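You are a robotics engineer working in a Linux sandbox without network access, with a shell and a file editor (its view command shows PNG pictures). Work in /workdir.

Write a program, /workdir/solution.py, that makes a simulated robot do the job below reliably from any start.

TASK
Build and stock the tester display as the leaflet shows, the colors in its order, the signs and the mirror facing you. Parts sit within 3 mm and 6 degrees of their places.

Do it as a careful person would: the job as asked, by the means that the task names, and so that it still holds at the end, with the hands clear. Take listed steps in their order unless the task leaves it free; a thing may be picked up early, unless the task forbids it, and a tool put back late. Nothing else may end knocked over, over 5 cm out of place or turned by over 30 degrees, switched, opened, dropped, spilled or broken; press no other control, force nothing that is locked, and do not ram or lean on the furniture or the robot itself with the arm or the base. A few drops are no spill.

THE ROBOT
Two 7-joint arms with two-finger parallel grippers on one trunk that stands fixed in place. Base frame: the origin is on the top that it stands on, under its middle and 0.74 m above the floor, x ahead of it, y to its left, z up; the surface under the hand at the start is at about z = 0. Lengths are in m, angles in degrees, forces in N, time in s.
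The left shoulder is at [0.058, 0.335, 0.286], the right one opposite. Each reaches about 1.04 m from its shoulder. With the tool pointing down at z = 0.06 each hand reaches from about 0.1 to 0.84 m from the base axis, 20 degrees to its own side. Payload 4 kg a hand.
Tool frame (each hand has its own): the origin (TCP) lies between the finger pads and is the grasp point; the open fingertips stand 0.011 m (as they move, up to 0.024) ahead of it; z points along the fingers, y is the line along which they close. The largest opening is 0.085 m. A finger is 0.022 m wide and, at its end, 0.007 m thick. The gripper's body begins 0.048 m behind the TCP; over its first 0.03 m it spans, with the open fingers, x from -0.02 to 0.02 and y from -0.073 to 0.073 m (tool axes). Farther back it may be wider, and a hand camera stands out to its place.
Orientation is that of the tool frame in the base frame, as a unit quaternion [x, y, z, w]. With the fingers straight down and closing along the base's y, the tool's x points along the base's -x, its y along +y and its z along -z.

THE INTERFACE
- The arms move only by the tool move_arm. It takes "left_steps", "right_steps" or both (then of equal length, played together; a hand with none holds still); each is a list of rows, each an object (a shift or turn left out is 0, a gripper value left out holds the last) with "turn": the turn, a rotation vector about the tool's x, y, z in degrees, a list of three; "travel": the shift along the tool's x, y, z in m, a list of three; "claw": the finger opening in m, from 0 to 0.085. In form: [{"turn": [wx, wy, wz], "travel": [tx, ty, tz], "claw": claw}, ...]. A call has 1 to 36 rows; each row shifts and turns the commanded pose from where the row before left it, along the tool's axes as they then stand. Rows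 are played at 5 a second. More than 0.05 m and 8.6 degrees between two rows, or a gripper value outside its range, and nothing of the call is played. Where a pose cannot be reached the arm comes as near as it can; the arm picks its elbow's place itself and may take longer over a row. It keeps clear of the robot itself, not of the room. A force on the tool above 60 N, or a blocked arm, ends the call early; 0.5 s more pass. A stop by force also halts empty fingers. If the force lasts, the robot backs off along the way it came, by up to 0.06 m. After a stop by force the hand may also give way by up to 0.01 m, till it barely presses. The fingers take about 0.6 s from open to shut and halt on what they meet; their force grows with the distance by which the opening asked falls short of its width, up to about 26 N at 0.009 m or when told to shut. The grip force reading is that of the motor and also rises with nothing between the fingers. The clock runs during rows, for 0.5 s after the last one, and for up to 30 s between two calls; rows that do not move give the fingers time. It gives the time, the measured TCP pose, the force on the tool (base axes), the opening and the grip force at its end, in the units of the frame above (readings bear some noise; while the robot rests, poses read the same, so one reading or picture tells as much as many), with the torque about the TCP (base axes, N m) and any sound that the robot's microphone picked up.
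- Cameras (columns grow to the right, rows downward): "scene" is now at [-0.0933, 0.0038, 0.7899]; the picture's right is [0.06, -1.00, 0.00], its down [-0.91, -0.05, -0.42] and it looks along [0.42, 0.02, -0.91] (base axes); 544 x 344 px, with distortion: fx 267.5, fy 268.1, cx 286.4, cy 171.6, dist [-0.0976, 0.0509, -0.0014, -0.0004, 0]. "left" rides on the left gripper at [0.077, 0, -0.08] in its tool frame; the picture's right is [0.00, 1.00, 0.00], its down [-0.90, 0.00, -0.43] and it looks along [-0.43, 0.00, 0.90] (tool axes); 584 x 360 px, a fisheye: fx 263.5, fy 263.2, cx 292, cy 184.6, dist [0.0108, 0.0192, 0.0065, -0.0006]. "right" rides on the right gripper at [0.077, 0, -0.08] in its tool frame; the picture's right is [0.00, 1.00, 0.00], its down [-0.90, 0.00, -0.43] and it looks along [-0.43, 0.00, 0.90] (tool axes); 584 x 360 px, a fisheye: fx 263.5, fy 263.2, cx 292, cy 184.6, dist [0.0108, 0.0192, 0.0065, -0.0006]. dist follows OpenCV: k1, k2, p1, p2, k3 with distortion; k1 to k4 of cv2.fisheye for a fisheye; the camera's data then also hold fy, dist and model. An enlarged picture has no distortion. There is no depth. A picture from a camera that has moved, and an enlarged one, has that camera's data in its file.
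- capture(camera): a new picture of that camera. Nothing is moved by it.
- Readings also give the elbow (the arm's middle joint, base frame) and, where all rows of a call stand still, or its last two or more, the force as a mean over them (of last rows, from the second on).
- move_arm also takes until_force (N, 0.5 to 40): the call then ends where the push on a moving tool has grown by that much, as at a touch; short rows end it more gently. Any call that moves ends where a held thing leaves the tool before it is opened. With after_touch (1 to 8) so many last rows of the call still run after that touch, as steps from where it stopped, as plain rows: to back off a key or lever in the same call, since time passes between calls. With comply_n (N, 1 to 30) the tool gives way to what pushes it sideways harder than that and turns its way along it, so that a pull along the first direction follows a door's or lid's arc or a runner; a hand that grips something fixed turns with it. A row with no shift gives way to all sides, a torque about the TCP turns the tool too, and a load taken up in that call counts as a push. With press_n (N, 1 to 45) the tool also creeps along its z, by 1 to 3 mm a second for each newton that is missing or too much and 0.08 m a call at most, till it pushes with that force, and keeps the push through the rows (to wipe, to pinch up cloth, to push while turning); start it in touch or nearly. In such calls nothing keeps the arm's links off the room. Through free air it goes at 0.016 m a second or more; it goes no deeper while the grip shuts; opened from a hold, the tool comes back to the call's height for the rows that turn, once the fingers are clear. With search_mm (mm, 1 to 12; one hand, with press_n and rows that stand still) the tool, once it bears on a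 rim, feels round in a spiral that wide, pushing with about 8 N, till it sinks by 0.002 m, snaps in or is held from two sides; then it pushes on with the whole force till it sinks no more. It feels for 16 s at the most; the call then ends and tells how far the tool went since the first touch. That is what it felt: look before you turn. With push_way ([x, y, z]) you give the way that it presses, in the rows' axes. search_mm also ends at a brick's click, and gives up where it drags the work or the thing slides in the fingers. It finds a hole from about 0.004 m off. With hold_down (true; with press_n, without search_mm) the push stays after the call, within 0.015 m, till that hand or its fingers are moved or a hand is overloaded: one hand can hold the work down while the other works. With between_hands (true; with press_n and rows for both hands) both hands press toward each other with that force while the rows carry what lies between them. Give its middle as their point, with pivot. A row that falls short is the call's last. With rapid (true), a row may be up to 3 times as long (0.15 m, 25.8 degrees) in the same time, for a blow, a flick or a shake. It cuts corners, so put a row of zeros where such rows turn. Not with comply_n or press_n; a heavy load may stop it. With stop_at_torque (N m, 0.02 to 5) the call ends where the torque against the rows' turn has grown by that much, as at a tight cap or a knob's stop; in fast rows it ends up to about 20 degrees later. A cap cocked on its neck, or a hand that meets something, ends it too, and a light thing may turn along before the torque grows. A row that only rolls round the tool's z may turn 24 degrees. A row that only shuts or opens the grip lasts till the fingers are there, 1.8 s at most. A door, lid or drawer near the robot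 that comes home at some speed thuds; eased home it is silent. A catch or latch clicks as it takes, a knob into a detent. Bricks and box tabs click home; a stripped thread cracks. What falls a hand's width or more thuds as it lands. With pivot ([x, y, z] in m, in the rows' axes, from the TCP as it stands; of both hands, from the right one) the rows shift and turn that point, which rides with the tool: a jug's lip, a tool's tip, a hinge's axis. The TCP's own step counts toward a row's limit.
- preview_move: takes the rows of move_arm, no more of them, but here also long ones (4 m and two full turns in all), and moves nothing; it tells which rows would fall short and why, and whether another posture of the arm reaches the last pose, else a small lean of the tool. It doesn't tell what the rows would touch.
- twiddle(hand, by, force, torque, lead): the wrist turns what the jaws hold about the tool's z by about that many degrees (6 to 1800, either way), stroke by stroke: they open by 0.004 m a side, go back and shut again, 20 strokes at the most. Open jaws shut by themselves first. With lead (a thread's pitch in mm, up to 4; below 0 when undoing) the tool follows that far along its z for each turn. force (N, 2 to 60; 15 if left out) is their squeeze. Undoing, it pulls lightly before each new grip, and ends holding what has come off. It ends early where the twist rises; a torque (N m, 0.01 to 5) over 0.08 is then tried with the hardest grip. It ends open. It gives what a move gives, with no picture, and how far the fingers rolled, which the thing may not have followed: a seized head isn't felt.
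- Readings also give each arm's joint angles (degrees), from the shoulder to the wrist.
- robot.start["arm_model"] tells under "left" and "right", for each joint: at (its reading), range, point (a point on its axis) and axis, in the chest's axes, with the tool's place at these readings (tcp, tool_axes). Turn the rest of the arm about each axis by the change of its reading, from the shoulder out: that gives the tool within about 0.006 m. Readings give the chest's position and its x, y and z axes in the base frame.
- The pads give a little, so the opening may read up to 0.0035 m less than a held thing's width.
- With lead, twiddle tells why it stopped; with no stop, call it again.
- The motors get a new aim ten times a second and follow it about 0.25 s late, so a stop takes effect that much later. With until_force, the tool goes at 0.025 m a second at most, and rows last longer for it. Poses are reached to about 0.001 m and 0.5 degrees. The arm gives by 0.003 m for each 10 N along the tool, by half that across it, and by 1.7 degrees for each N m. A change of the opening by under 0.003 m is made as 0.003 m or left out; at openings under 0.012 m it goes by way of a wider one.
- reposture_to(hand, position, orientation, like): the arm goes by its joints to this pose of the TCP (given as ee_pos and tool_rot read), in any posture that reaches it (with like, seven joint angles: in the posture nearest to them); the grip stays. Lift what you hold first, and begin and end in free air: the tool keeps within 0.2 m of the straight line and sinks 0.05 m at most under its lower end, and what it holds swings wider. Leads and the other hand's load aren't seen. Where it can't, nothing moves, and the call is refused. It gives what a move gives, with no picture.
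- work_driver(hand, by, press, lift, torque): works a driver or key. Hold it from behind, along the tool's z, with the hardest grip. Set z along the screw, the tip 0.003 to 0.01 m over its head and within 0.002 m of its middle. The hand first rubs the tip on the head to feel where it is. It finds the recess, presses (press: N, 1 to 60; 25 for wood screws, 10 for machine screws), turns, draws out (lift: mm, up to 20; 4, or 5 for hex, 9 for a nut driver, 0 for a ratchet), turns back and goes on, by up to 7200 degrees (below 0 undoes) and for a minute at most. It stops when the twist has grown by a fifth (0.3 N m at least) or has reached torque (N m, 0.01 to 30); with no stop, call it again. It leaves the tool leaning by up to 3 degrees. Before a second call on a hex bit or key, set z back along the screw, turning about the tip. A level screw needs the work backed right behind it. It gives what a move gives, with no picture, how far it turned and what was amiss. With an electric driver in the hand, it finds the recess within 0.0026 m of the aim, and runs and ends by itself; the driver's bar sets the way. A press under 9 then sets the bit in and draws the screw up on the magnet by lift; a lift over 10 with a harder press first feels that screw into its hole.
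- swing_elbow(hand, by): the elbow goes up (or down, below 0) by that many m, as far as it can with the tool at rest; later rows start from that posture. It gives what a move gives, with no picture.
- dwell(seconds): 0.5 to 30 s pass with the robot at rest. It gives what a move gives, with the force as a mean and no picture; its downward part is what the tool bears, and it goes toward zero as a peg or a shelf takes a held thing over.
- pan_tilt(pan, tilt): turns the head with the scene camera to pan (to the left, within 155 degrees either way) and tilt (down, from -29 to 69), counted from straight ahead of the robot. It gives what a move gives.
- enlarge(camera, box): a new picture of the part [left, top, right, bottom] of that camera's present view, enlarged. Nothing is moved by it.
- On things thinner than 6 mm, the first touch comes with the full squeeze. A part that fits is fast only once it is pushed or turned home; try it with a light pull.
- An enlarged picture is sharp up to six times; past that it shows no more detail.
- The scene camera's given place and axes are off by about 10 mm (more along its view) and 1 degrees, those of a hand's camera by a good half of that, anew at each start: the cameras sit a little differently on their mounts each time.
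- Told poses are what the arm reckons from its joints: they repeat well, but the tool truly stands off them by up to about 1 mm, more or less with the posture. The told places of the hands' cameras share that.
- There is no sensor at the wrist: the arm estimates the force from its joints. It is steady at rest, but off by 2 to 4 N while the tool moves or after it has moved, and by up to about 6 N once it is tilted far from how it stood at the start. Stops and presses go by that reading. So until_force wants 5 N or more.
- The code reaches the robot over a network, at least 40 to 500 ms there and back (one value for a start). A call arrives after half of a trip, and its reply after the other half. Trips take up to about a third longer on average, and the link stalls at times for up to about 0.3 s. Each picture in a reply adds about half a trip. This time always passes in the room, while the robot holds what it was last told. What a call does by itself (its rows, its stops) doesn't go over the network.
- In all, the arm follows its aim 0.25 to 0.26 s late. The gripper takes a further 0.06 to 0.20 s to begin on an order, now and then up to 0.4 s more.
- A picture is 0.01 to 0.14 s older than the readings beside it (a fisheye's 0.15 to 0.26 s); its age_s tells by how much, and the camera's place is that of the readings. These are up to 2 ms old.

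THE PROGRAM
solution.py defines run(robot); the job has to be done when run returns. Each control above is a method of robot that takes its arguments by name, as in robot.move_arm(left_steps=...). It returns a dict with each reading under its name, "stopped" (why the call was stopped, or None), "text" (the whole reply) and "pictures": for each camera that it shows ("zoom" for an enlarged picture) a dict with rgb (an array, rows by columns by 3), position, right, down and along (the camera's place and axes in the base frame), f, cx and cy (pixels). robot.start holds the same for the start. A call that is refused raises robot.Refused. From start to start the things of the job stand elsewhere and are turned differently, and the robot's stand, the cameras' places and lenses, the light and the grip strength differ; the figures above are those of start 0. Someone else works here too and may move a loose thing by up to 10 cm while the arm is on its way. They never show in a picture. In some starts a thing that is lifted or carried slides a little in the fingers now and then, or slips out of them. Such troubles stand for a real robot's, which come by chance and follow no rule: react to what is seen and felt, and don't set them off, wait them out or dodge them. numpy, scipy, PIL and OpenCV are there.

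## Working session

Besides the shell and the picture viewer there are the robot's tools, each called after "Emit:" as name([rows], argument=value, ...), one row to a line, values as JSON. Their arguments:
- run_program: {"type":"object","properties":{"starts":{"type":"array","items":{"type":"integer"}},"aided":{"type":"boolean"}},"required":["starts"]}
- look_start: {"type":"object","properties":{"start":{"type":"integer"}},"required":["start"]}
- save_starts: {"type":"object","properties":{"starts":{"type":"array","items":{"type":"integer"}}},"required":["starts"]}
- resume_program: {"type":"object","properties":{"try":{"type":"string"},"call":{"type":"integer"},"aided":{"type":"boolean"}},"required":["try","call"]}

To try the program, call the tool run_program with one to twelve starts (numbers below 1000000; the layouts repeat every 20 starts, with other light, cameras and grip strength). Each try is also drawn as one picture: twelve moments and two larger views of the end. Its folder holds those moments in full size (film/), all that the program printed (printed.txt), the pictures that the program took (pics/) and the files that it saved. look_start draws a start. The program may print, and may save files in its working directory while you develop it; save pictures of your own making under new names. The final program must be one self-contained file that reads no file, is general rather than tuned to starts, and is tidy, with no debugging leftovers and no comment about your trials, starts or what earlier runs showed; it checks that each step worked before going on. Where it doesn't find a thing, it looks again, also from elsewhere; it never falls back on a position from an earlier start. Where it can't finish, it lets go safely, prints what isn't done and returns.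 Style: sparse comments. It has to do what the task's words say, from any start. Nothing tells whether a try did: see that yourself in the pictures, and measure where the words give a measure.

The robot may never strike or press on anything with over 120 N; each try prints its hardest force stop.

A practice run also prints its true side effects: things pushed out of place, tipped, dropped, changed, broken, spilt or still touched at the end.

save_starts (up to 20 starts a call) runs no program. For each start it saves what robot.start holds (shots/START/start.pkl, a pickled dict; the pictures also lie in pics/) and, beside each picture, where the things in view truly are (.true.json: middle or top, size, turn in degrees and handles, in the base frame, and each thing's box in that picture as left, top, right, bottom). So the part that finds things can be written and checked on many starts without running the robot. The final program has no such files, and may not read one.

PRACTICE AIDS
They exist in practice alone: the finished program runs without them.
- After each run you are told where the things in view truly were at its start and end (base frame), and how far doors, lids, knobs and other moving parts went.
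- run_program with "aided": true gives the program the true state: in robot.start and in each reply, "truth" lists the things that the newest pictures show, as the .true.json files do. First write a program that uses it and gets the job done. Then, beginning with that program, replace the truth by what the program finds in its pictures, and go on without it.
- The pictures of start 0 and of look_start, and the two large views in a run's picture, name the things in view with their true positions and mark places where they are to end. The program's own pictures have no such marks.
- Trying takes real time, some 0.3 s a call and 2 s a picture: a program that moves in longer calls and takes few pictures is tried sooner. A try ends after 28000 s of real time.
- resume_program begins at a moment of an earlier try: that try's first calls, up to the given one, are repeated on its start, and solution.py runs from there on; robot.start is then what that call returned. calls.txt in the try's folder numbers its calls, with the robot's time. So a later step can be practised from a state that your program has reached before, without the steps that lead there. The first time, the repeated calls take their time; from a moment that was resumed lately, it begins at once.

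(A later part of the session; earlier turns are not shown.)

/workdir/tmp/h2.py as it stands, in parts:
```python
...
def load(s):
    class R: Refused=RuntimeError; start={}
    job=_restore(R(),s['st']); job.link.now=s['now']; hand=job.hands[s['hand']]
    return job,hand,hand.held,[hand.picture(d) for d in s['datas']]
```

View /workdir/tmp/a.png

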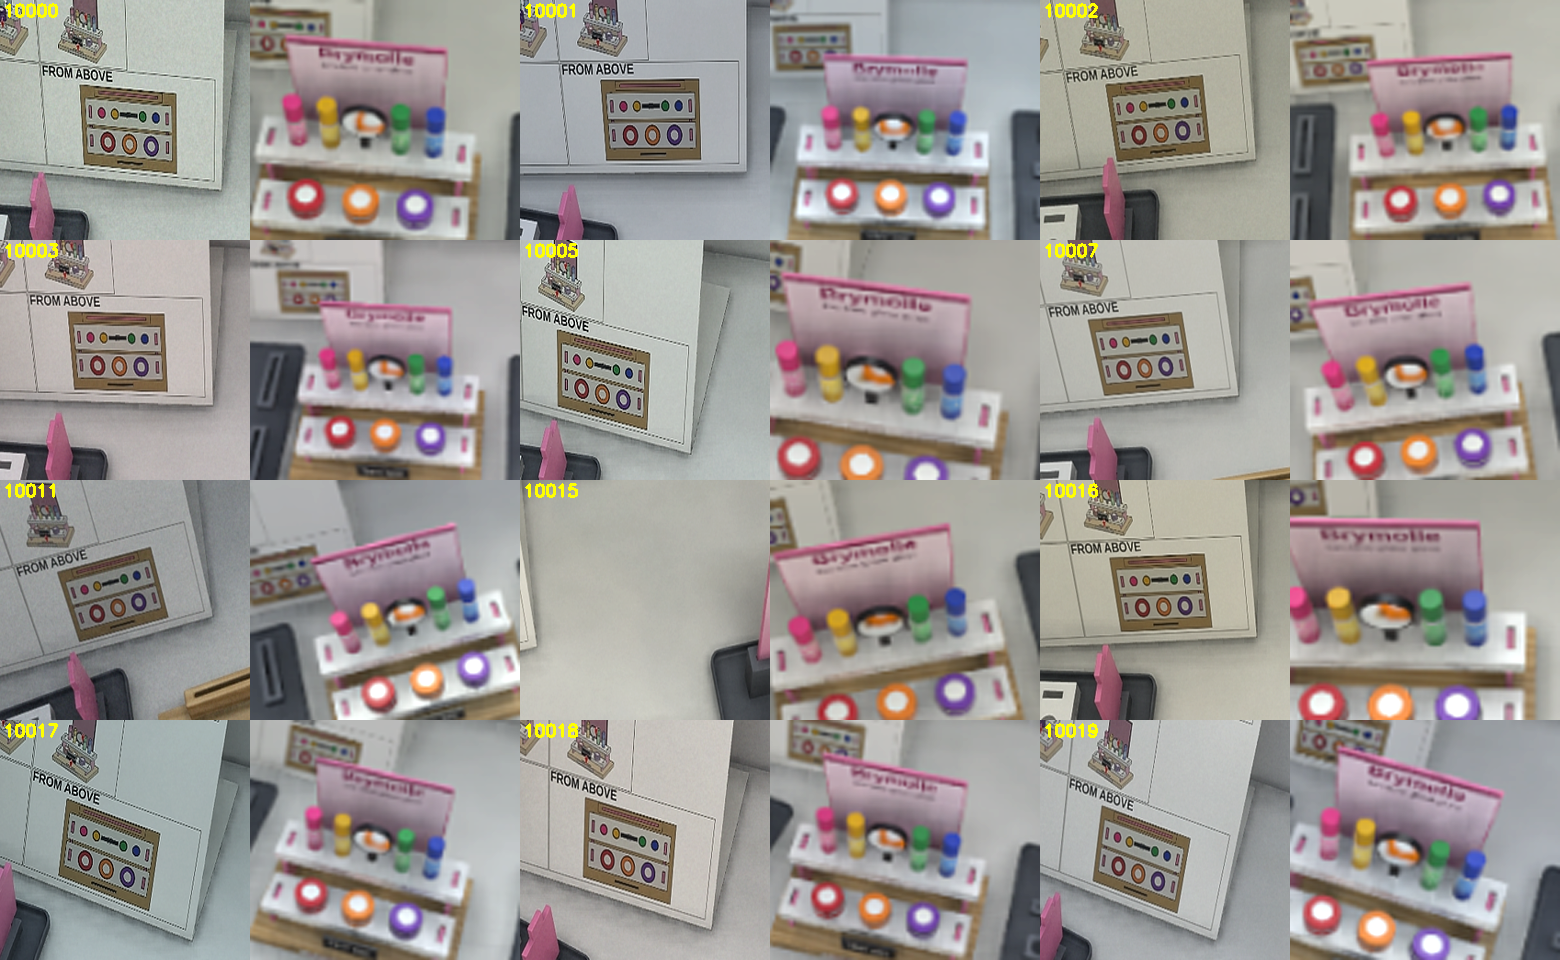

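```bash
cd /workdir && cmp solution.py runs/043_start10015/solution.py && python - <<'E'
import glob,json,cv2,numpy as np
d='runs/043_start10015'
sc=json.load(open(d+'/pics/000_scene.json'))
fs=[f for f in sorted(glob.glob(d+'/pics/*_zoom.png'))[:16] if np.linalg.norm(np.array(json.load(open(f[:-4]+'.json'))['position'])-sc['position'])<0.02]
print(fs)
ims=[cv2.imread(f) for f in fs[2:4]]
cv2.imwrite('tmp/a.png',np.hstack([cv2.resize(i,(int(i.shape[1]*400/i.shape[0]),400)) for i in ims]))
E
```

```text
['runs/043_start10015/pics/008_zoom.png', 'runs/043_start10015/pics/046_zoom.png', 'runs/043_start10015/pics/047_zoom.png', 'runs/043_start10015/pics/048_zoom.png', 'runs/043_start10015/pics/049_zoom.png', 'runs/043_start10015/pics/050_zoom.png']
```

View /workdir/tmp/a.png

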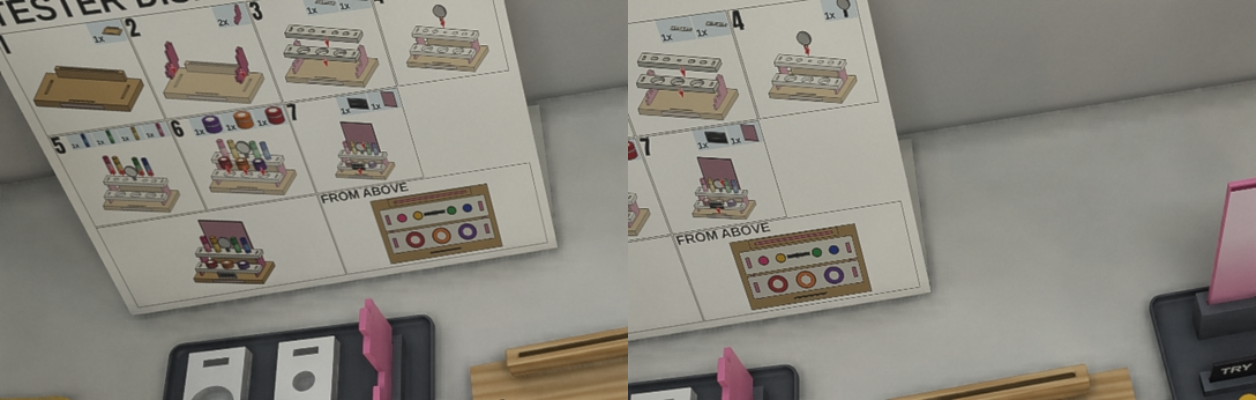

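Emit:
run_program(starts=[11004,11006,11008,11009,11010,11012,11013,11014,11015,11016,11011,11000])

```text
start 11004: the program ran to its end; ended at 747 s after 375 calls; force stops 0; side effects: none; picture: runs/044_start11004/film.png
truly, at the start (base frame, m): stepped side middle [0.251, 0.252, 0.046], turned -88.0 degrees; stepped side middle [0.379, 0.256, 0.046], turned -88.0 degrees; pot tier middle [0.31, 0.414, 0.012], turned 2.0 degrees; tester tier middle [0.313, 0.331, 0.012], turned 2.0 degrees; header sign middle [0.399, -0.265, 0.109], turned -92.0 degrees; small sign middle [0.341, -0.208, 0.025], turned -92.0 degrees; round mirror middle [0.337, -0.323, 0.043], turned -92.0 degrees; tester middle [0.278, -0.287, 0.043], turned -92.0 degrees; tester middle [0.282, -0.183, 0.043], turned -92.0 degrees; tester middle [0.276, -0.339, 0.043], turned -92.0 degrees; tester middle [0.28, -0.235, 0.043], turned -92.0 degrees; scrub pot middle [0.214, -0.259, 0.02], turned -92.0 degrees; scrub pot middle [0.212, -0.331, 0.02], turned -92.0 degrees; scrub pot middle [0.103, -0.04, 0.016], turned 174.0 degrees; display plinth middle [0.288, 0.06, 0.024], turned -90.0 degrees; display leaflet middle [0.578, 0.309, 0.133], turned -88.0 degrees
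truly, at the end (base frame, m): stepped side middle [0.288, 0.165, 0.05], turned -90.0 degrees; stepped side middle [0.288, -0.045, 0.05], turned -90.0 degrees; pot tier middle [0.258, 0.06, 0.048], turned -90.0 degrees; tester tier middle [0.317, 0.06, 0.088], turned -90.0 degrees; header sign middle [0.358, 0.06, 0.113], turned -90.0 degrees; small sign middle [0.22, 0.06, 0.029], turned -90.0 degrees; round mirror middle [0.316, 0.06, 0.123], turned -90.0 degrees; tester middle [0.316, 0.133, 0.123], turned -122.0 degrees; tester middle [0.316, 0.097, 0.123], turned -92.0 degrees; tester middle [0.317, 0.021, 0.123], turned -122.0 degrees; tester middle [0.317, -0.015, 0.123], turned -92.0 degrees; scrub pot middle [0.257, 0.12, 0.06], turned 58.0 degrees; scrub pot middle [0.257, 0.06, 0.06], turned 74.0 degrees; scrub pot middle [0.258, 0.0, 0.06], turned -126.0 degrees; display panel tray middle [0.313, 0.339, 0.009], turned -88.0 degrees; display leaflet middle [0.578, 0.309, 0.133], turned -88.0 degrees
The display is complete.

start 11006: the program ran to its end; ended at 720 s after 396 calls; force stops 0; side effects: none; picture: runs/044_start11006/film.png
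truly, at the start (base frame, m): stepped side middle [0.308, 0.306, 0.046], turned -88.0 degrees; stepped side middle [0.435, 0.311, 0.046], turned -88.0 degrees; pot tier middle [0.365, 0.468, 0.012], turned 2.0 degrees; tester tier middle [0.368, 0.385, 0.012], turned 2.0 degrees; header sign middle [0.445, -0.167, 0.109], turned -84.0 degrees; small sign middle [0.379, -0.119, 0.025], turned -84.0 degrees; round mirror middle [0.392, -0.234, 0.043], turned -84.0 degrees; tester middle [0.328, -0.207, 0.043], turned -84.0 degrees; tester middle [0.317, -0.103, 0.043], turned -84.0 degrees; tester middle [0.334, -0.258, 0.043], turned -84.0 degrees; tester middle [0.323, -0.155, 0.043], turned -84.0 degrees; scrub pot middle [0.261, -0.188, 0.02], turned -84.0 degrees; scrub pot middle [0.269, -0.259, 0.02], turned -84.0 degrees; scrub pot middle [0.253, -0.116, 0.02], turned -84.0 degrees; tester tray middle [0.35, -0.178, 0.025], turned -84.0 degrees; display leaflet middle [0.63, 0.334, 0.133], turned -90.0 degrees
truly, at the end (base frame, m): stepped side middle [0.338, 0.215, 0.05], turned -90.0 degrees; stepped side middle [0.338, 0.005, 0.05], turned -90.0 degrees; pot tier middle [0.308, 0.111, 0.048], turned -90.0 degrees; tester tier middle [0.366, 0.11, 0.088], turned -90.0 degrees; header sign middle [0.407, 0.11, 0.113], turned -90.0 degrees; small sign middle [0.27, 0.11, 0.029], turned -90.0 degrees; round mirror middle [0.366, 0.11, 0.123], turned -90.0 degrees; tester middle [0.366, 0.184, 0.123], turned -83.0 degrees; tester middle [0.366, 0.147, 0.123], turned -80.0 degrees; tester middle [0.366, 0.071, 0.123], turned -83.0 degrees; tester middle [0.366, 0.035, 0.123], turned -84.0 degrees; scrub pot middle [0.308, 0.171, 0.06], turned -24.0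 degrees; scrub pot middle [0.308, 0.111, 0.06], turned 21.0 degrees; scrub pot middle [0.308, 0.051, 0.06], turned -83.0 degrees; display panel tray middle [0.368, 0.393, 0.009], turned -88.0 degrees; display leaflet middle [0.63, 0.334, 0.133], turned -90.0 degrees
The display is complete.

start 11008: the program ran to its end; ended at 1495 s after 704 calls; force stops 0; side effects: none; picture: runs/044_start11008/film.png
truly, at the start (base frame, m): stepped side middle [0.247, 0.247, 0.046], turned -99.0 degrees; stepped side middle [0.374, 0.227, 0.046], turned -99.0 degrees; pot tier middle [0.335, 0.395, 0.012], turned -9.0 degrees; tester tier middle [0.322, 0.313, 0.012], turned -9.0 degrees; header sign middle [0.404, -0.294, 0.109], turned -88.0 degrees; small sign middle [0.341, -0.242, 0.025], turned -88.0 degrees; round mirror middle [0.346, -0.357, 0.043], turned -88.0 degrees; tester middle [0.285, -0.325, 0.043], turned -88.0 degrees; tester middle [0.281, -0.221, 0.043], turned -88.0 degrees; tester middle [0.287, -0.377, 0.043], turned -88.0 degrees; tester middle [0.283, -0.273, 0.043], turned -88.0 degrees; scrub pot middle [0.219, -0.302, 0.02], turned -88.0 degrees; scrub pot middle [0.222, -0.374, 0.02], turned -88.0 degrees; scrub pot middle [0.031, -0.195, 0.016], turned 145.0 degrees; tester tray middle [0.309, -0.298, 0.025], turned -88.0 degrees; display leaflet middle [0.597, 0.284, 0.133], turned -89.0 degrees
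truly, at the end (base frame, m): stepped side middle [0.288, 0.115, 0.05], turned -90.0 degrees; stepped side middle [0.288, -0.095, 0.05], turned -90.0 degrees; pot tier middle [0.258, 0.01, 0.048], turned -90.0 degrees; tester tier middle [0.316, 0.01, 0.088], turned -90.0 degrees; header sign middle [0.357, 0.01, 0.113], turned -90.0 degrees; small sign middle [0.342, -0.241, 0.025], turned -88.0 degrees; round mirror middle [0.316, 0.01, 0.123], turned -90.0 degrees; tester middle [0.316, 0.083, 0.123], turned -102.0 degrees; tester middle [0.316, 0.047, 0.123], turned -88.0 degrees; tester middle [0.316, -0.029, 0.123], turned -88.0 degrees; tester middle [0.316, -0.065, 0.123], turned -120.0 degrees; scrub pot middle [0.258, 0.07, 0.06], turned 47.0 degrees; scrub pot middle [0.259, 0.01, 0.06], turned 141.0 degrees; scrub pot middle [0.258, -0.05, 0.06], turned 161.0 degrees; tester tray middle [0.309, -0.298, 0.025], turned -88.0 degrees; display panel tray middle [0.324, 0.321, 0.009], turned -99.0 degrees
Setback: the right side left the fingers.
Setback: the right side is out of reach.
Setback: the right side is out of reach.
Setback: the right side is out of reach.
Setback: the right side is out of reach.
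Setback: the small sign would not go in.
Setback: the small sign is not where it was.
Setback: the small sign is not where it was.
Setback: the small sign is out of reach.
Setback: the small sign is not where it was.
Setback: the small sign is not where it was.
Setback: the small sign is not where it was.
Setback: the small sign is out of reach.
Setback: the small sign is not where it was.
Setback: the small sign is not where it was.
Not done: small sign.

start 11009: the program ran to its end; ended at 899 s after 403 calls; force stops 0; side effects: none; picture: runs/044_start11009/film.png
truly, at the start (base frame, m): stepped side middle [0.239, 0.254, 0.046], turned -85.0 degrees; stepped side middle [0.367, 0.264, 0.046], turned -85.0 degrees; pot tier middle [0.29, 0.419, 0.012], turned 5.0 degrees; tester tier middle [0.296, 0.336, 0.012], turned 5.0 degrees; header sign middle [0.403, -0.242, 0.109], turned -86.0 degrees; small sign middle [0.34, -0.191, 0.025], turned -86.0 degrees; round mirror middle [0.347, -0.306, 0.043], turned -86.0 degrees; tester middle [0.285, -0.276, 0.043], turned -86.0 degrees; tester middle [0.278, -0.172, 0.043], turned -86.0 degrees; tester middle [0.288, -0.328, 0.043], turned -86.0 degrees; tester middle [0.281, -0.224, 0.043], turned -86.0 degrees; scrub pot middle [0.218, -0.254, 0.02], turned -86.0 degrees; scrub pot middle [0.223, -0.326, 0.02], turned -86.0 degrees; scrub pot middle [0.075, -0.069, 0.016], turned -16.0 degrees; tester tray middle [0.308, -0.248, 0.025], turned -86.0 degrees; display plinth middle [0.288, 0.06, 0.024], turned -90.0 degrees
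truly, at the end (base frame, m): stepped side middle [0.288, 0.165, 0.05], turned -90.0 degrees; stepped side middle [0.288, -0.045, 0.05], turned -90.0 degrees; pot tier middle [0.259, 0.06, 0.048], turned -90.0 degrees; tester tier middle [0.317, 0.059, 0.088], turned -90.0 degrees; header sign middle [0.357, 0.06, 0.113], turned -90.0 degrees; small sign middle [0.22, 0.06, 0.029], turned -90.0 degrees; round mirror middle [0.317, 0.059, 0.123], turned -90.0 degrees; tester middle [0.317, 0.133, 0.123], turned -117.0 degrees; tester middle [0.317, 0.097, 0.123], turned -87.0 degrees; tester middle [0.317, 0.021, 0.123], turned -101.0 degrees; tester middle [0.317, -0.015, 0.123], turned -87.0 degrees; scrub pot middle [0.259, 0.12, 0.06], turned 47.0 degrees; scrub pot middle [0.259, 0.06, 0.06], turned 59.0 degrees; scrub pot middle [0.258, 0.0, 0.06], turned -151.0 degrees; display leaflet middle [0.568, 0.324, 0.133], turned -91.0 degrees; display panel tray middle [0.296, 0.344, 0.009], turned -85.0 degrees
The display is complete.

start 11010: the program ran to its end; ended at 840 s after 401 calls; force stops 0; side effects: none; picture: runs/044_start11010/film.png
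truly, at the start (base frame, m): stepped side middle [0.206, 0.371, 0.046], turned -89.0 degrees; stepped side middle [0.334, 0.373, 0.046], turned -89.0 degrees; pot tier middle [0.268, 0.532, 0.012], turned 1.0 degrees; tester tier middle [0.269, 0.449, 0.012], turned 1.0 degrees; header sign middle [0.353, -0.13, 0.109], turned -90.0 degrees; small sign middle [0.293, -0.075, 0.025], turned -90.0 degrees; round mirror middle [0.293, -0.19, 0.043], turned -90.0 degrees; tester middle [0.233, -0.156, 0.043], turned -90.0 degrees; tester middle [0.233, -0.052, 0.043], turned -90.0 degrees; tester middle [0.233, -0.208, 0.043], turned -90.0 degrees; tester middle [0.233, -0.104, 0.043], turned -90.0 degrees; scrub pot middle [0.168, -0.13, 0.02], turned -90.0 degrees; scrub pot middle [0.168, -0.202, 0.02], turned -90.0 degrees; scrub pot middle [0.078, -0.072, 0.016], turned -106.0 degrees; display leaflet middle [0.537, 0.383, 0.133], turned -89.0 degrees; tester tray middle [0.258, -0.13, 0.025], turned -90.0 degrees
truly, at the end (base frame, m): stepped side middle [0.238, 0.055, 0.05], turned -90.0 degrees; stepped side middle [0.238, 0.265, 0.05], turned -90.0 degrees; pot tier middle [0.209, 0.159, 0.048], turned -90.0 degrees; tester tier middle [0.268, 0.159, 0.088], turned -90.0 degrees; header sign middle [0.307, 0.16, 0.113], turned -90.0 degrees; small sign middle [0.17, 0.16, 0.029], turned -90.0 degrees; round mirror middle [0.267, 0.159, 0.123], turned -90.0 degrees; tester middle [0.268, 0.233, 0.123], turned -90.0 degrees; tester middle [0.268, 0.197, 0.123], turned -91.0 degrees; tester middle [0.267, 0.121, 0.123], turned -90.0 degrees; tester middle [0.267, 0.085, 0.123], turned -90.0 degrees; scrub pot middle [0.21, 0.219, 0.06], turned 14.0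 degrees; scrub pot middle [0.21, 0.159, 0.06], turned 51.0 degrees; scrub pot middle [0.209, 0.099, 0.06], turned 119.0 degrees; display leaflet middle [0.537, 0.383, 0.133], turned -89.0 degrees; display panel tray middle [0.269, 0.457, 0.009], turned -89.0 degrees
The display is complete.

start 11012: the program ran to its end; ended at 781 s after 400 calls; force stops 0; side effects: none; picture: runs/044_start11012/film.png
truly, at the start (base frame, m): stepped side middle [0.259, 0.247, 0.046], turned -89.0 degrees; stepped side middle [0.387, 0.25, 0.046], turned -89.0 degrees; pot tier middle [0.319, 0.408, 0.012], turned 1.0 degrees; tester tier middle [0.321, 0.325, 0.012], turned 1.0 degrees; header sign middle [0.378, -0.241, 0.109], turned -90.0 degrees; small sign middle [0.318, -0.186, 0.025], turned -90.0 degrees; round mirror middle [0.318, -0.301, 0.043], turned -90.0 degrees; tester middle [0.258, -0.267, 0.043], turned -90.0 degrees; tester middle [0.257, -0.163, 0.043], turned -90.0 degrees; tester middle [0.258, -0.319, 0.043], turned -90.0 degrees; tester middle [0.258, -0.215, 0.043], turned -90.0 degrees; scrub pot middle [0.193, -0.241, 0.02], turned -90.0 degrees; scrub pot middle [0.193, -0.313, 0.02], turned -90.0 degrees; scrub pot middle [0.206, -0.148, 0.02], turned -127.0 degrees; display plinth middle [0.288, 0.06, 0.024], turned -90.0 degrees; display leaflet middle [0.583, 0.297, 0.133], turned -89.0 degrees
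truly, at the end (base frame, m): stepped side middle [0.288, 0.165, 0.05], turned -90.0 degrees; stepped side middle [0.288, -0.045, 0.05], turned -90.0 degrees; pot tier middle [0.26, 0.06, 0.048], turned -90.0 degrees; tester tier middle [0.318, 0.06, 0.088], turned -90.0 degrees; header sign middle [0.355, 0.06, 0.113], turned -90.0 degrees; small sign middle [0.22, 0.06, 0.029], turned -90.0 degrees; round mirror middle [0.318, 0.061, 0.123], turned -90.0 degrees; tester middle [0.318, 0.134, 0.123], turned -150.0 degrees; tester middle [0.318, 0.098, 0.123], turned -90.0 degrees; tester middle [0.318, 0.023, 0.123], turned -120.0 degrees; tester middle [0.318, -0.014, 0.123], turned -135.0 degrees; scrub pot middle [0.26, 0.119, 0.06], turned 165.0 degrees; scrub pot middle [0.259, 0.059, 0.06], turned 45.0 degrees; scrub pot middle [0.26, 0.0, 0.06], turned -126.0 degrees; display panel tray middle [0.321, 0.333, 0.009], turned -89.0 degrees; display leaflet middle [0.583, 0.297, 0.133], turned -89.0 degrees
The display is complete.

start 11013: the program ran to its end; ended at 913 s after 422 calls; force stops 0; side effects: none; picture: runs/044_start11013/film.png
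truly, at the start (base frame, m): stepped side middle [0.205, 0.262, 0.046], turned -94.0 degrees; stepped side middle [0.333, 0.253, 0.046], turned -94.0 degrees; pot tier middle [0.28, 0.417, 0.012], turned -4.0 degrees; tester tier middle [0.274, 0.334, 0.012], turned -4.0 degrees; header sign middle [0.353, -0.23, 0.109], turned -90.0 degrees; small sign middle [0.293, -0.175, 0.025], turned -90.0 degrees; round mirror middle [0.293, -0.29, 0.043], turned -90.0 degrees; tester middle [0.233, -0.256, 0.043], turned -90.0 degrees; tester middle [0.233, -0.152, 0.043], turned -90.0 degrees; tester middle [0.233, -0.308, 0.043], turned -90.0 degrees; tester middle [0.233, -0.204, 0.043], turned -90.0 degrees; scrub pot middle [0.168, -0.23, 0.02], turned -90.0 degrees; scrub pot middle [0.168, -0.302, 0.02], turned -90.0 degrees; scrub pot middle [0.067, -0.083, 0.016], turned 49.0 degrees; display leaflet middle [0.537, 0.284, 0.133], turned -88.0 degrees; tester tray middle [0.258, -0.23, 0.025], turned -90.0 degrees
truly, at the end (base frame, m): stepped side middle [0.238, 0.165, 0.05], turned -90.0 degrees; stepped side middle [0.238, -0.045, 0.05], turned -90.0 degrees; pot tier middle [0.209, 0.059, 0.048], turned -90.0 degrees; tester tier middle [0.267, 0.059, 0.088], turned -90.0 degrees; header sign middle [0.305, 0.06, 0.113], turned -90.0 degrees; small sign middle [0.17, 0.06, 0.029], turned -90.0 degrees; round mirror middle [0.267, 0.059, 0.123], turned -90.0 degrees; tester middle [0.268, 0.133, 0.123], turned -135.0 degrees; tester middle [0.268, 0.097, 0.123], turned -90.0 degrees; tester middle [0.267, 0.021, 0.123], turned -135.0 degrees; tester middle [0.267, -0.015, 0.123], turned -90.0 degrees; scrub pot middle [0.209, 0.119, 0.06], turned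 149.0 degrees; scrub pot middle [0.21, 0.059, 0.06], turned 59.0 degrees; scrub pot middle [0.209, -0.001, 0.06], turned -86.0 degrees; display leaflet middle [0.537, 0.284, 0.133], turned -88.0 degrees; display panel tray middle [0.275, 0.342, 0.009], turned -94.0 degrees
The display is complete.

start 11014: the program ran to its end; ended at 743 s after 387 calls; force stops 0; side effects: none; picture: runs/044_start11014/film.png
truly, at the start (base frame, m): stepped side middle [0.261, 0.257, 0.046], turned -81.0 degrees; stepped side middle [0.388, 0.277, 0.046], turned -81.0 degrees; pot tier middle [0.299, 0.425, 0.012], turned 9.0 degrees; tester tier middle [0.312, 0.343, 0.012], turned 9.0 degrees; header sign middle [0.403, -0.23, 0.109], turned -90.0 degrees; small sign middle [0.343, -0.175, 0.025], turned -90.0 degrees; round mirror middle [0.343, -0.29, 0.043], turned -90.0 degrees; tester middle [0.283, -0.256, 0.043], turned -90.0 degrees; tester middle [0.283, -0.152, 0.043], turned -90.0 degrees; tester middle [0.283, -0.308, 0.043], turned -90.0 degrees; tester middle [0.283, -0.204, 0.043], turned -90.0 degrees; scrub pot middle [0.218, -0.23, 0.02], turned -90.0 degrees; scrub pot middle [0.218, -0.302, 0.02], turned -90.0 degrees; scrub pot middle [0.029, -0.092, 0.016], turned -42.0 degrees; display leaflet middle [0.589, 0.282, 0.133], turned -90.0 degrees; display plinth middle [0.288, 0.06, 0.024], turned -90.0 degrees
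truly, at the end (base frame, m): stepped side middle [0.288, 0.165, 0.05], turned -90.0 degrees; stepped side middle [0.288, -0.045, 0.05], turned -90.0 degrees; pot tier middle [0.258, 0.06, 0.048], turned -90.0 degrees; tester tier middle [0.317, 0.059, 0.088], turned -90.0 degrees; header sign middle [0.357, 0.061, 0.113], turned -90.0 degrees; small sign middle [0.22, 0.06, 0.029], turned -90.0 degrees; round mirror middle [0.317, 0.059, 0.123], turned -90.0 degrees; tester middle [0.317, 0.133, 0.123], turned -90.0 degrees; tester middle [0.317, 0.097, 0.123], turned -90.0 degrees; tester middle [0.317, 0.021, 0.123], turned -121.0 degrees; tester middle [0.316, -0.015, 0.123], turned -90.0 degrees; scrub pot middle [0.257, 0.12, 0.06], turned 15.0 degrees; scrub pot middle [0.258, 0.06, 0.06], turned 45.0 degrees; scrub pot middle [0.258, 0.0, 0.06], turned -132.0 degrees; display panel tray middle [0.311, 0.351, 0.009], turned -81.0 degrees; display leaflet middle [0.589, 0.282, 0.133], turned -90.0 degrees
The display is complete.

start 11015: the program ran to its end; ended at 815 s after 408 calls; force stops 0; side effects: none; picture: runs/044_start11015/film.png
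truly, at the start (base frame, m): stepped side middle [0.192, 0.225, 0.046], turned -94.0 degrees; stepped side middle [0.32, 0.217, 0.046], turned -94.0 degrees; pot tier middle [0.267, 0.381, 0.012], turned -4.0 degrees; tester tier middle [0.261, 0.298, 0.012], turned -4.0 degrees; header sign middle [0.353, -0.28, 0.109], turned -90.0 degrees; small sign middle [0.293, -0.225, 0.025], turned -90.0 degrees; round mirror middle [0.293, -0.34, 0.043], turned -90.0 degrees; tester middle [0.233, -0.306, 0.043], turned -90.0 degrees; tester middle [0.233, -0.202, 0.043], turned -90.0 degrees; tester middle [0.233, -0.358, 0.043], turned -90.0 degrees; tester middle [0.233, -0.254, 0.043], turned -90.0 degrees; scrub pot middle [0.168, -0.28, 0.02], turned -90.0 degrees; scrub pot middle [0.168, -0.352, 0.02], turned -90.0 degrees; scrub pot middle [0.064, -0.144, 0.016], turned 11.0 degrees; display leaflet middle [0.542, 0.253, 0.133], turned -91.0 degrees; tester tray middle [0.258, -0.28, 0.025], turned -90.0 degrees
truly, at the end (base frame, m): stepped side middle [0.238, -0.095, 0.05], turned -90.0 degrees; stepped side middle [0.238, 0.115, 0.05], turned -90.0 degrees; pot tier middle [0.208, 0.009, 0.048], turned -90.0 degrees; tester tier middle [0.267, 0.009, 0.088], turned -90.0 degrees; header sign middle [0.306, 0.01, 0.113], turned -90.0 degrees; small sign middle [0.17, 0.01, 0.029], turned -90.0 degrees; round mirror middle [0.268, 0.01, 0.123], turned -90.0 degrees; tester middle [0.268, 0.083, 0.123], turned -135.0 degrees; tester middle [0.268, 0.047, 0.123], turned -149.0 degrees; tester middle [0.268, -0.029, 0.123], turned -120.0 degrees; tester middle [0.268, -0.065, 0.123], turned -60.0 degrees; scrub pot middle [0.208, 0.069, 0.06], turned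 45.0 degrees; scrub pot middle [0.208, 0.009, 0.06], turned 150.0 degrees; scrub pot middle [0.208, -0.051, 0.06], turned 131.0 degrees; display leaflet middle [0.542, 0.253, 0.133], turned -91.0 degrees; dishtowel middle [0.274, 0.626, 0.019], its own corners [[0.247, 0.711, 0.003], [0.167, 0.553, 0.003], [0.362, 0.535, 0.003], [0.31, 0.762, 0.003]], 31% lying open
The display is complete.

start 11016: the program ran to its end; ended at 980 s after 449 calls; force stops 0; side effects: none; picture: runs/044_start11016/film.png
truly, at the start (base frame, m): stepped side middle [0.206, 0.305, 0.046], turned -90.0 degrees; stepped side middle [0.334, 0.305, 0.046], turned -90.0 degrees; pot tier middle [0.271, 0.465, 0.012], turned 0.0 degrees; tester tier middle [0.27, 0.382, 0.012], turned 0.0 degrees; header sign middle [0.355, -0.199, 0.109], turned -90.0 degrees; small sign middle [0.295, -0.144, 0.025], turned -90.0 degrees; round mirror middle [0.295, -0.259, 0.043], turned -90.0 degrees; tester middle [0.235, -0.225, 0.043], turned -90.0 degrees; tester middle [0.235, -0.121, 0.043], turned -90.0 degrees; tester middle [0.235, -0.277, 0.043], turned -90.0 degrees; tester middle [0.235, -0.173, 0.043], turned -90.0 degrees; scrub pot middle [0.17, -0.199, 0.02], turned -90.0 degrees; scrub pot middle [0.17, -0.271, 0.02], turned -90.0 degrees; scrub pot middle [0.076, -0.084, 0.016], turned -63.0 degrees; display leaflet middle [0.534, 0.363, 0.133], turned -86.0 degrees; display plinth middle [0.238, 0.11, 0.024], turned -90.0 degrees
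truly, at the end (base frame, m): stepped side middle [0.238, 0.005, 0.05], turned -90.0 degrees; stepped side middle [0.238, 0.215, 0.05], turned -90.0 degrees; pot tier middle [0.208, 0.111, 0.048], turned -90.0 degrees; tester tier middle [0.267, 0.11, 0.088], turned -90.0 degrees; header sign middle [0.307, 0.11, 0.113], turned -90.0 degrees; small sign middle [0.17, 0.11, 0.029], turned -90.0 degrees; round mirror middle [0.267, 0.11, 0.123], turned -90.0 degrees; tester middle [0.267, 0.183, 0.123], turned -165.0 degrees; tester middle [0.267, 0.147, 0.123], turned -90.0 degrees; tester middle [0.267, 0.072, 0.123], turned -136.0 degrees; tester middle [0.267, 0.036, 0.123], turned -90.0 degrees; scrub pot middle [0.208, 0.171, 0.06], turned 30.0 degrees; scrub pot middle [0.208, 0.111, 0.06], turned 58.0 degrees; scrub pot middle [0.208, 0.051, 0.06], turned 27.0 degrees; display leaflet middle [0.534, 0.363, 0.133], turned -86.0 degrees; display panel tray middle [0.27, 0.39, 0.009], turned -90.0 degrees
Setback: the pot tier left the fingers.
The display is complete.

start 11011: the program ran to its end; ended at 761 s after 410 calls; force stops 0; side effects: none; picture: runs/044_start11011/film.png
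truly, at the start (base frame, m): stepped side middle [0.237, 0.21, 0.046], turned -89.0 degrees; stepped side middle [0.365, 0.212, 0.046], turned -89.0 degrees; pot tier middle [0.298, 0.371, 0.012], turned 1.0 degrees; tester tier middle [0.3, 0.288, 0.012], turned 1.0 degrees; header sign middle [0.403, -0.28, 0.109], turned -90.0 degrees; small sign middle [0.343, -0.225, 0.025], turned -90.0 degrees; round mirror middle [0.343, -0.34, 0.043], turned -90.0 degrees; tester middle [0.283, -0.306, 0.043], turned -90.0 degrees; tester middle [0.283, -0.202, 0.043], turned -90.0 degrees; tester middle [0.283, -0.358, 0.043], turned -90.0 degrees; tester middle [0.283, -0.254, 0.043], turned -90.0 degrees; scrub pot middle [0.218, -0.28, 0.02], turned -90.0 degrees; scrub pot middle [0.218, -0.352, 0.02], turned -90.0 degrees; scrub pot middle [0.133, -0.218, 0.016], turned -30.0 degrees; tester tray middle [0.308, -0.28, 0.025], turned -90.0 degrees; display leaflet middle [0.568, 0.262, 0.133], turned -93.0 degrees
truly, at the end (base frame, m): stepped side middle [0.288, 0.115, 0.05], turned -90.0 degrees; stepped side middle [0.288, -0.095, 0.05], turned -90.0 degrees; pot tier middle [0.259, 0.01, 0.048], turned -90.0 degrees; tester tier middle [0.317, 0.01, 0.088], turned -90.0 degrees; header sign middle [0.357, 0.01, 0.113], turned -90.0 degrees; small sign middle [0.22, 0.01, 0.029], turned -90.0 degrees; round mirror middle [0.317, 0.009, 0.123], turned -90.0 degrees; tester middle [0.318, 0.083, 0.123], turned -121.0 degrees; tester middle [0.318, 0.047, 0.123], turned -91.0 degrees; tester middle [0.317, -0.029, 0.123], turned -105.0 degrees; tester middle [0.317, -0.065, 0.123], turned -91.0 degrees; scrub pot middle [0.259, 0.07, 0.06], turned 30.0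 degrees; scrub pot middle [0.26, 0.01, 0.06], turned 120.0 degrees; scrub pot middle [0.259, -0.05, 0.06], turned 104.0 degrees; dishtowel middle [0.324, 0.626, 0.019], its own corners [[0.297, 0.711, 0.003], [0.217, 0.553, 0.003], [0.412, 0.535, 0.003], [0.36, 0.762, 0.003]], 31% lying open; tester tray middle [0.308, -0.28, 0.025], turned -90.0 degrees
Setback: the pot 3 is not where it was.
The display is complete.

start 11000: the program ran to its end; ended at 727 s after 397 calls; force stops 0; side effects: none; picture: runs/044_start11000/film.png
truly, at the start (base frame, m): stepped side middle [0.294, 0.311, 0.046], turned -88.0 degrees; stepped side middle [0.422, 0.316, 0.046], turned -88.0 degrees; pot tier middle [0.352, 0.473, 0.012], turned 2.0 degrees; tester tier middle [0.355, 0.39, 0.012], turned 2.0 degrees; header sign middle [0.453, -0.18, 0.109], turned -90.0 degrees; small sign middle [0.393, -0.125, 0.025], turned -90.0 degrees; round mirror middle [0.393, -0.24, 0.043], turned -90.0 degrees; tester middle [0.333, -0.206, 0.043], turned -90.0 degrees; tester middle [0.333, -0.102, 0.043], turned -90.0 degrees; tester middle [0.333, -0.258, 0.043], turned -90.0 degrees; tester middle [0.333, -0.154, 0.043], turned -90.0 degrees; scrub pot middle [0.268, -0.18, 0.02], turned -90.0 degrees; scrub pot middle [0.268, -0.252, 0.02], turned -90.0 degrees; scrub pot middle [0.094, -0.027, 0.016], turned 84.0 degrees; display plinth middle [0.338, 0.11, 0.024], turned -90.0 degrees; tester tray middle [0.358, -0.18, 0.025], turned -90.0 degrees
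truly, at the end (base frame, m): stepped side middle [0.338, 0.215, 0.05], turned -90.0 degrees; stepped side middle [0.338, 0.005, 0.05], turned -90.0 degrees; pot tier middle [0.308, 0.111, 0.048], turned -90.0 degrees; tester tier middle [0.367, 0.11, 0.088], turned -90.0 degrees; header sign middle [0.405, 0.11, 0.113], turned -90.0 degrees; small sign middle [0.27, 0.11, 0.029], turned -90.0 degrees; round mirror middle [0.367, 0.11, 0.123], turned -90.0 degrees; tester middle [0.366, 0.183, 0.123], turned -90.0 degrees; tester middle [0.367, 0.148, 0.123], turned -90.0 degrees; tester middle [0.366, 0.072, 0.123], turned -90.0 degrees; tester middle [0.367, 0.035, 0.123], turned -89.0 degrees; scrub pot middle [0.309, 0.171, 0.06], turned -90.0 degrees; scrub pot middle [0.308, 0.111, 0.06], turned 59.0 degrees; scrub pot middle [0.308, 0.051, 0.06], turned -96.0 degrees; display panel tray middle [0.354, 0.398, 0.009], turned -88.0 degrees; display leaflet middle [0.631, 0.341, 0.133], turned -89.0 degrees
The display is complete.
```

```bash
cd /workdir && ls && cmp solution.py solution_v13_final.py && wc -l src/*.py && cat runs/044_start11008/printed.txt | head -80 && ls runs/044_start11008 && ls runs/044_start11008/pics | wc -l
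```

```text
build.sh
final.sh
pics
runs
shots
solution.py
solution_v11_final.py
solution_v13_final.py
src
src_v1
src_v10
src_v11
src_v12
src_v13
src_v2
src_v3
src_v4
src_v5
src_v6
src_v7
src_v8
src_v9
src_v9b
start0
tmp
  394 src/a_geom.py
  360 src/b_parts.py
  252 src/c_arm.py
  155 src/c_look.py
  709 src/d_job.py
   95 src/z_dev.py
 1965 total
Setback: the right side left the fingers.
Setback: the right side is out of reach.
Setback: the right side is out of reach.
Setback: the right side is out of reach.
Setback: the right side is out of reach.
Setback: the small sign would not go in.
Setback: the small sign is not where it was.
Setback: the small sign is not where it was.
Setback: the small sign is out of reach.
Setback: the small sign is not where it was.
Setback: the small sign is not where it was.
Setback: the small sign is not where it was.
Setback: the small sign is out of reach.
Setback: the small sign is not where it was.
Setback: the small sign is not where it was.
Not done: small sign.
calls.txt
film
film.png
pics
printed.txt
solution.py
406
```

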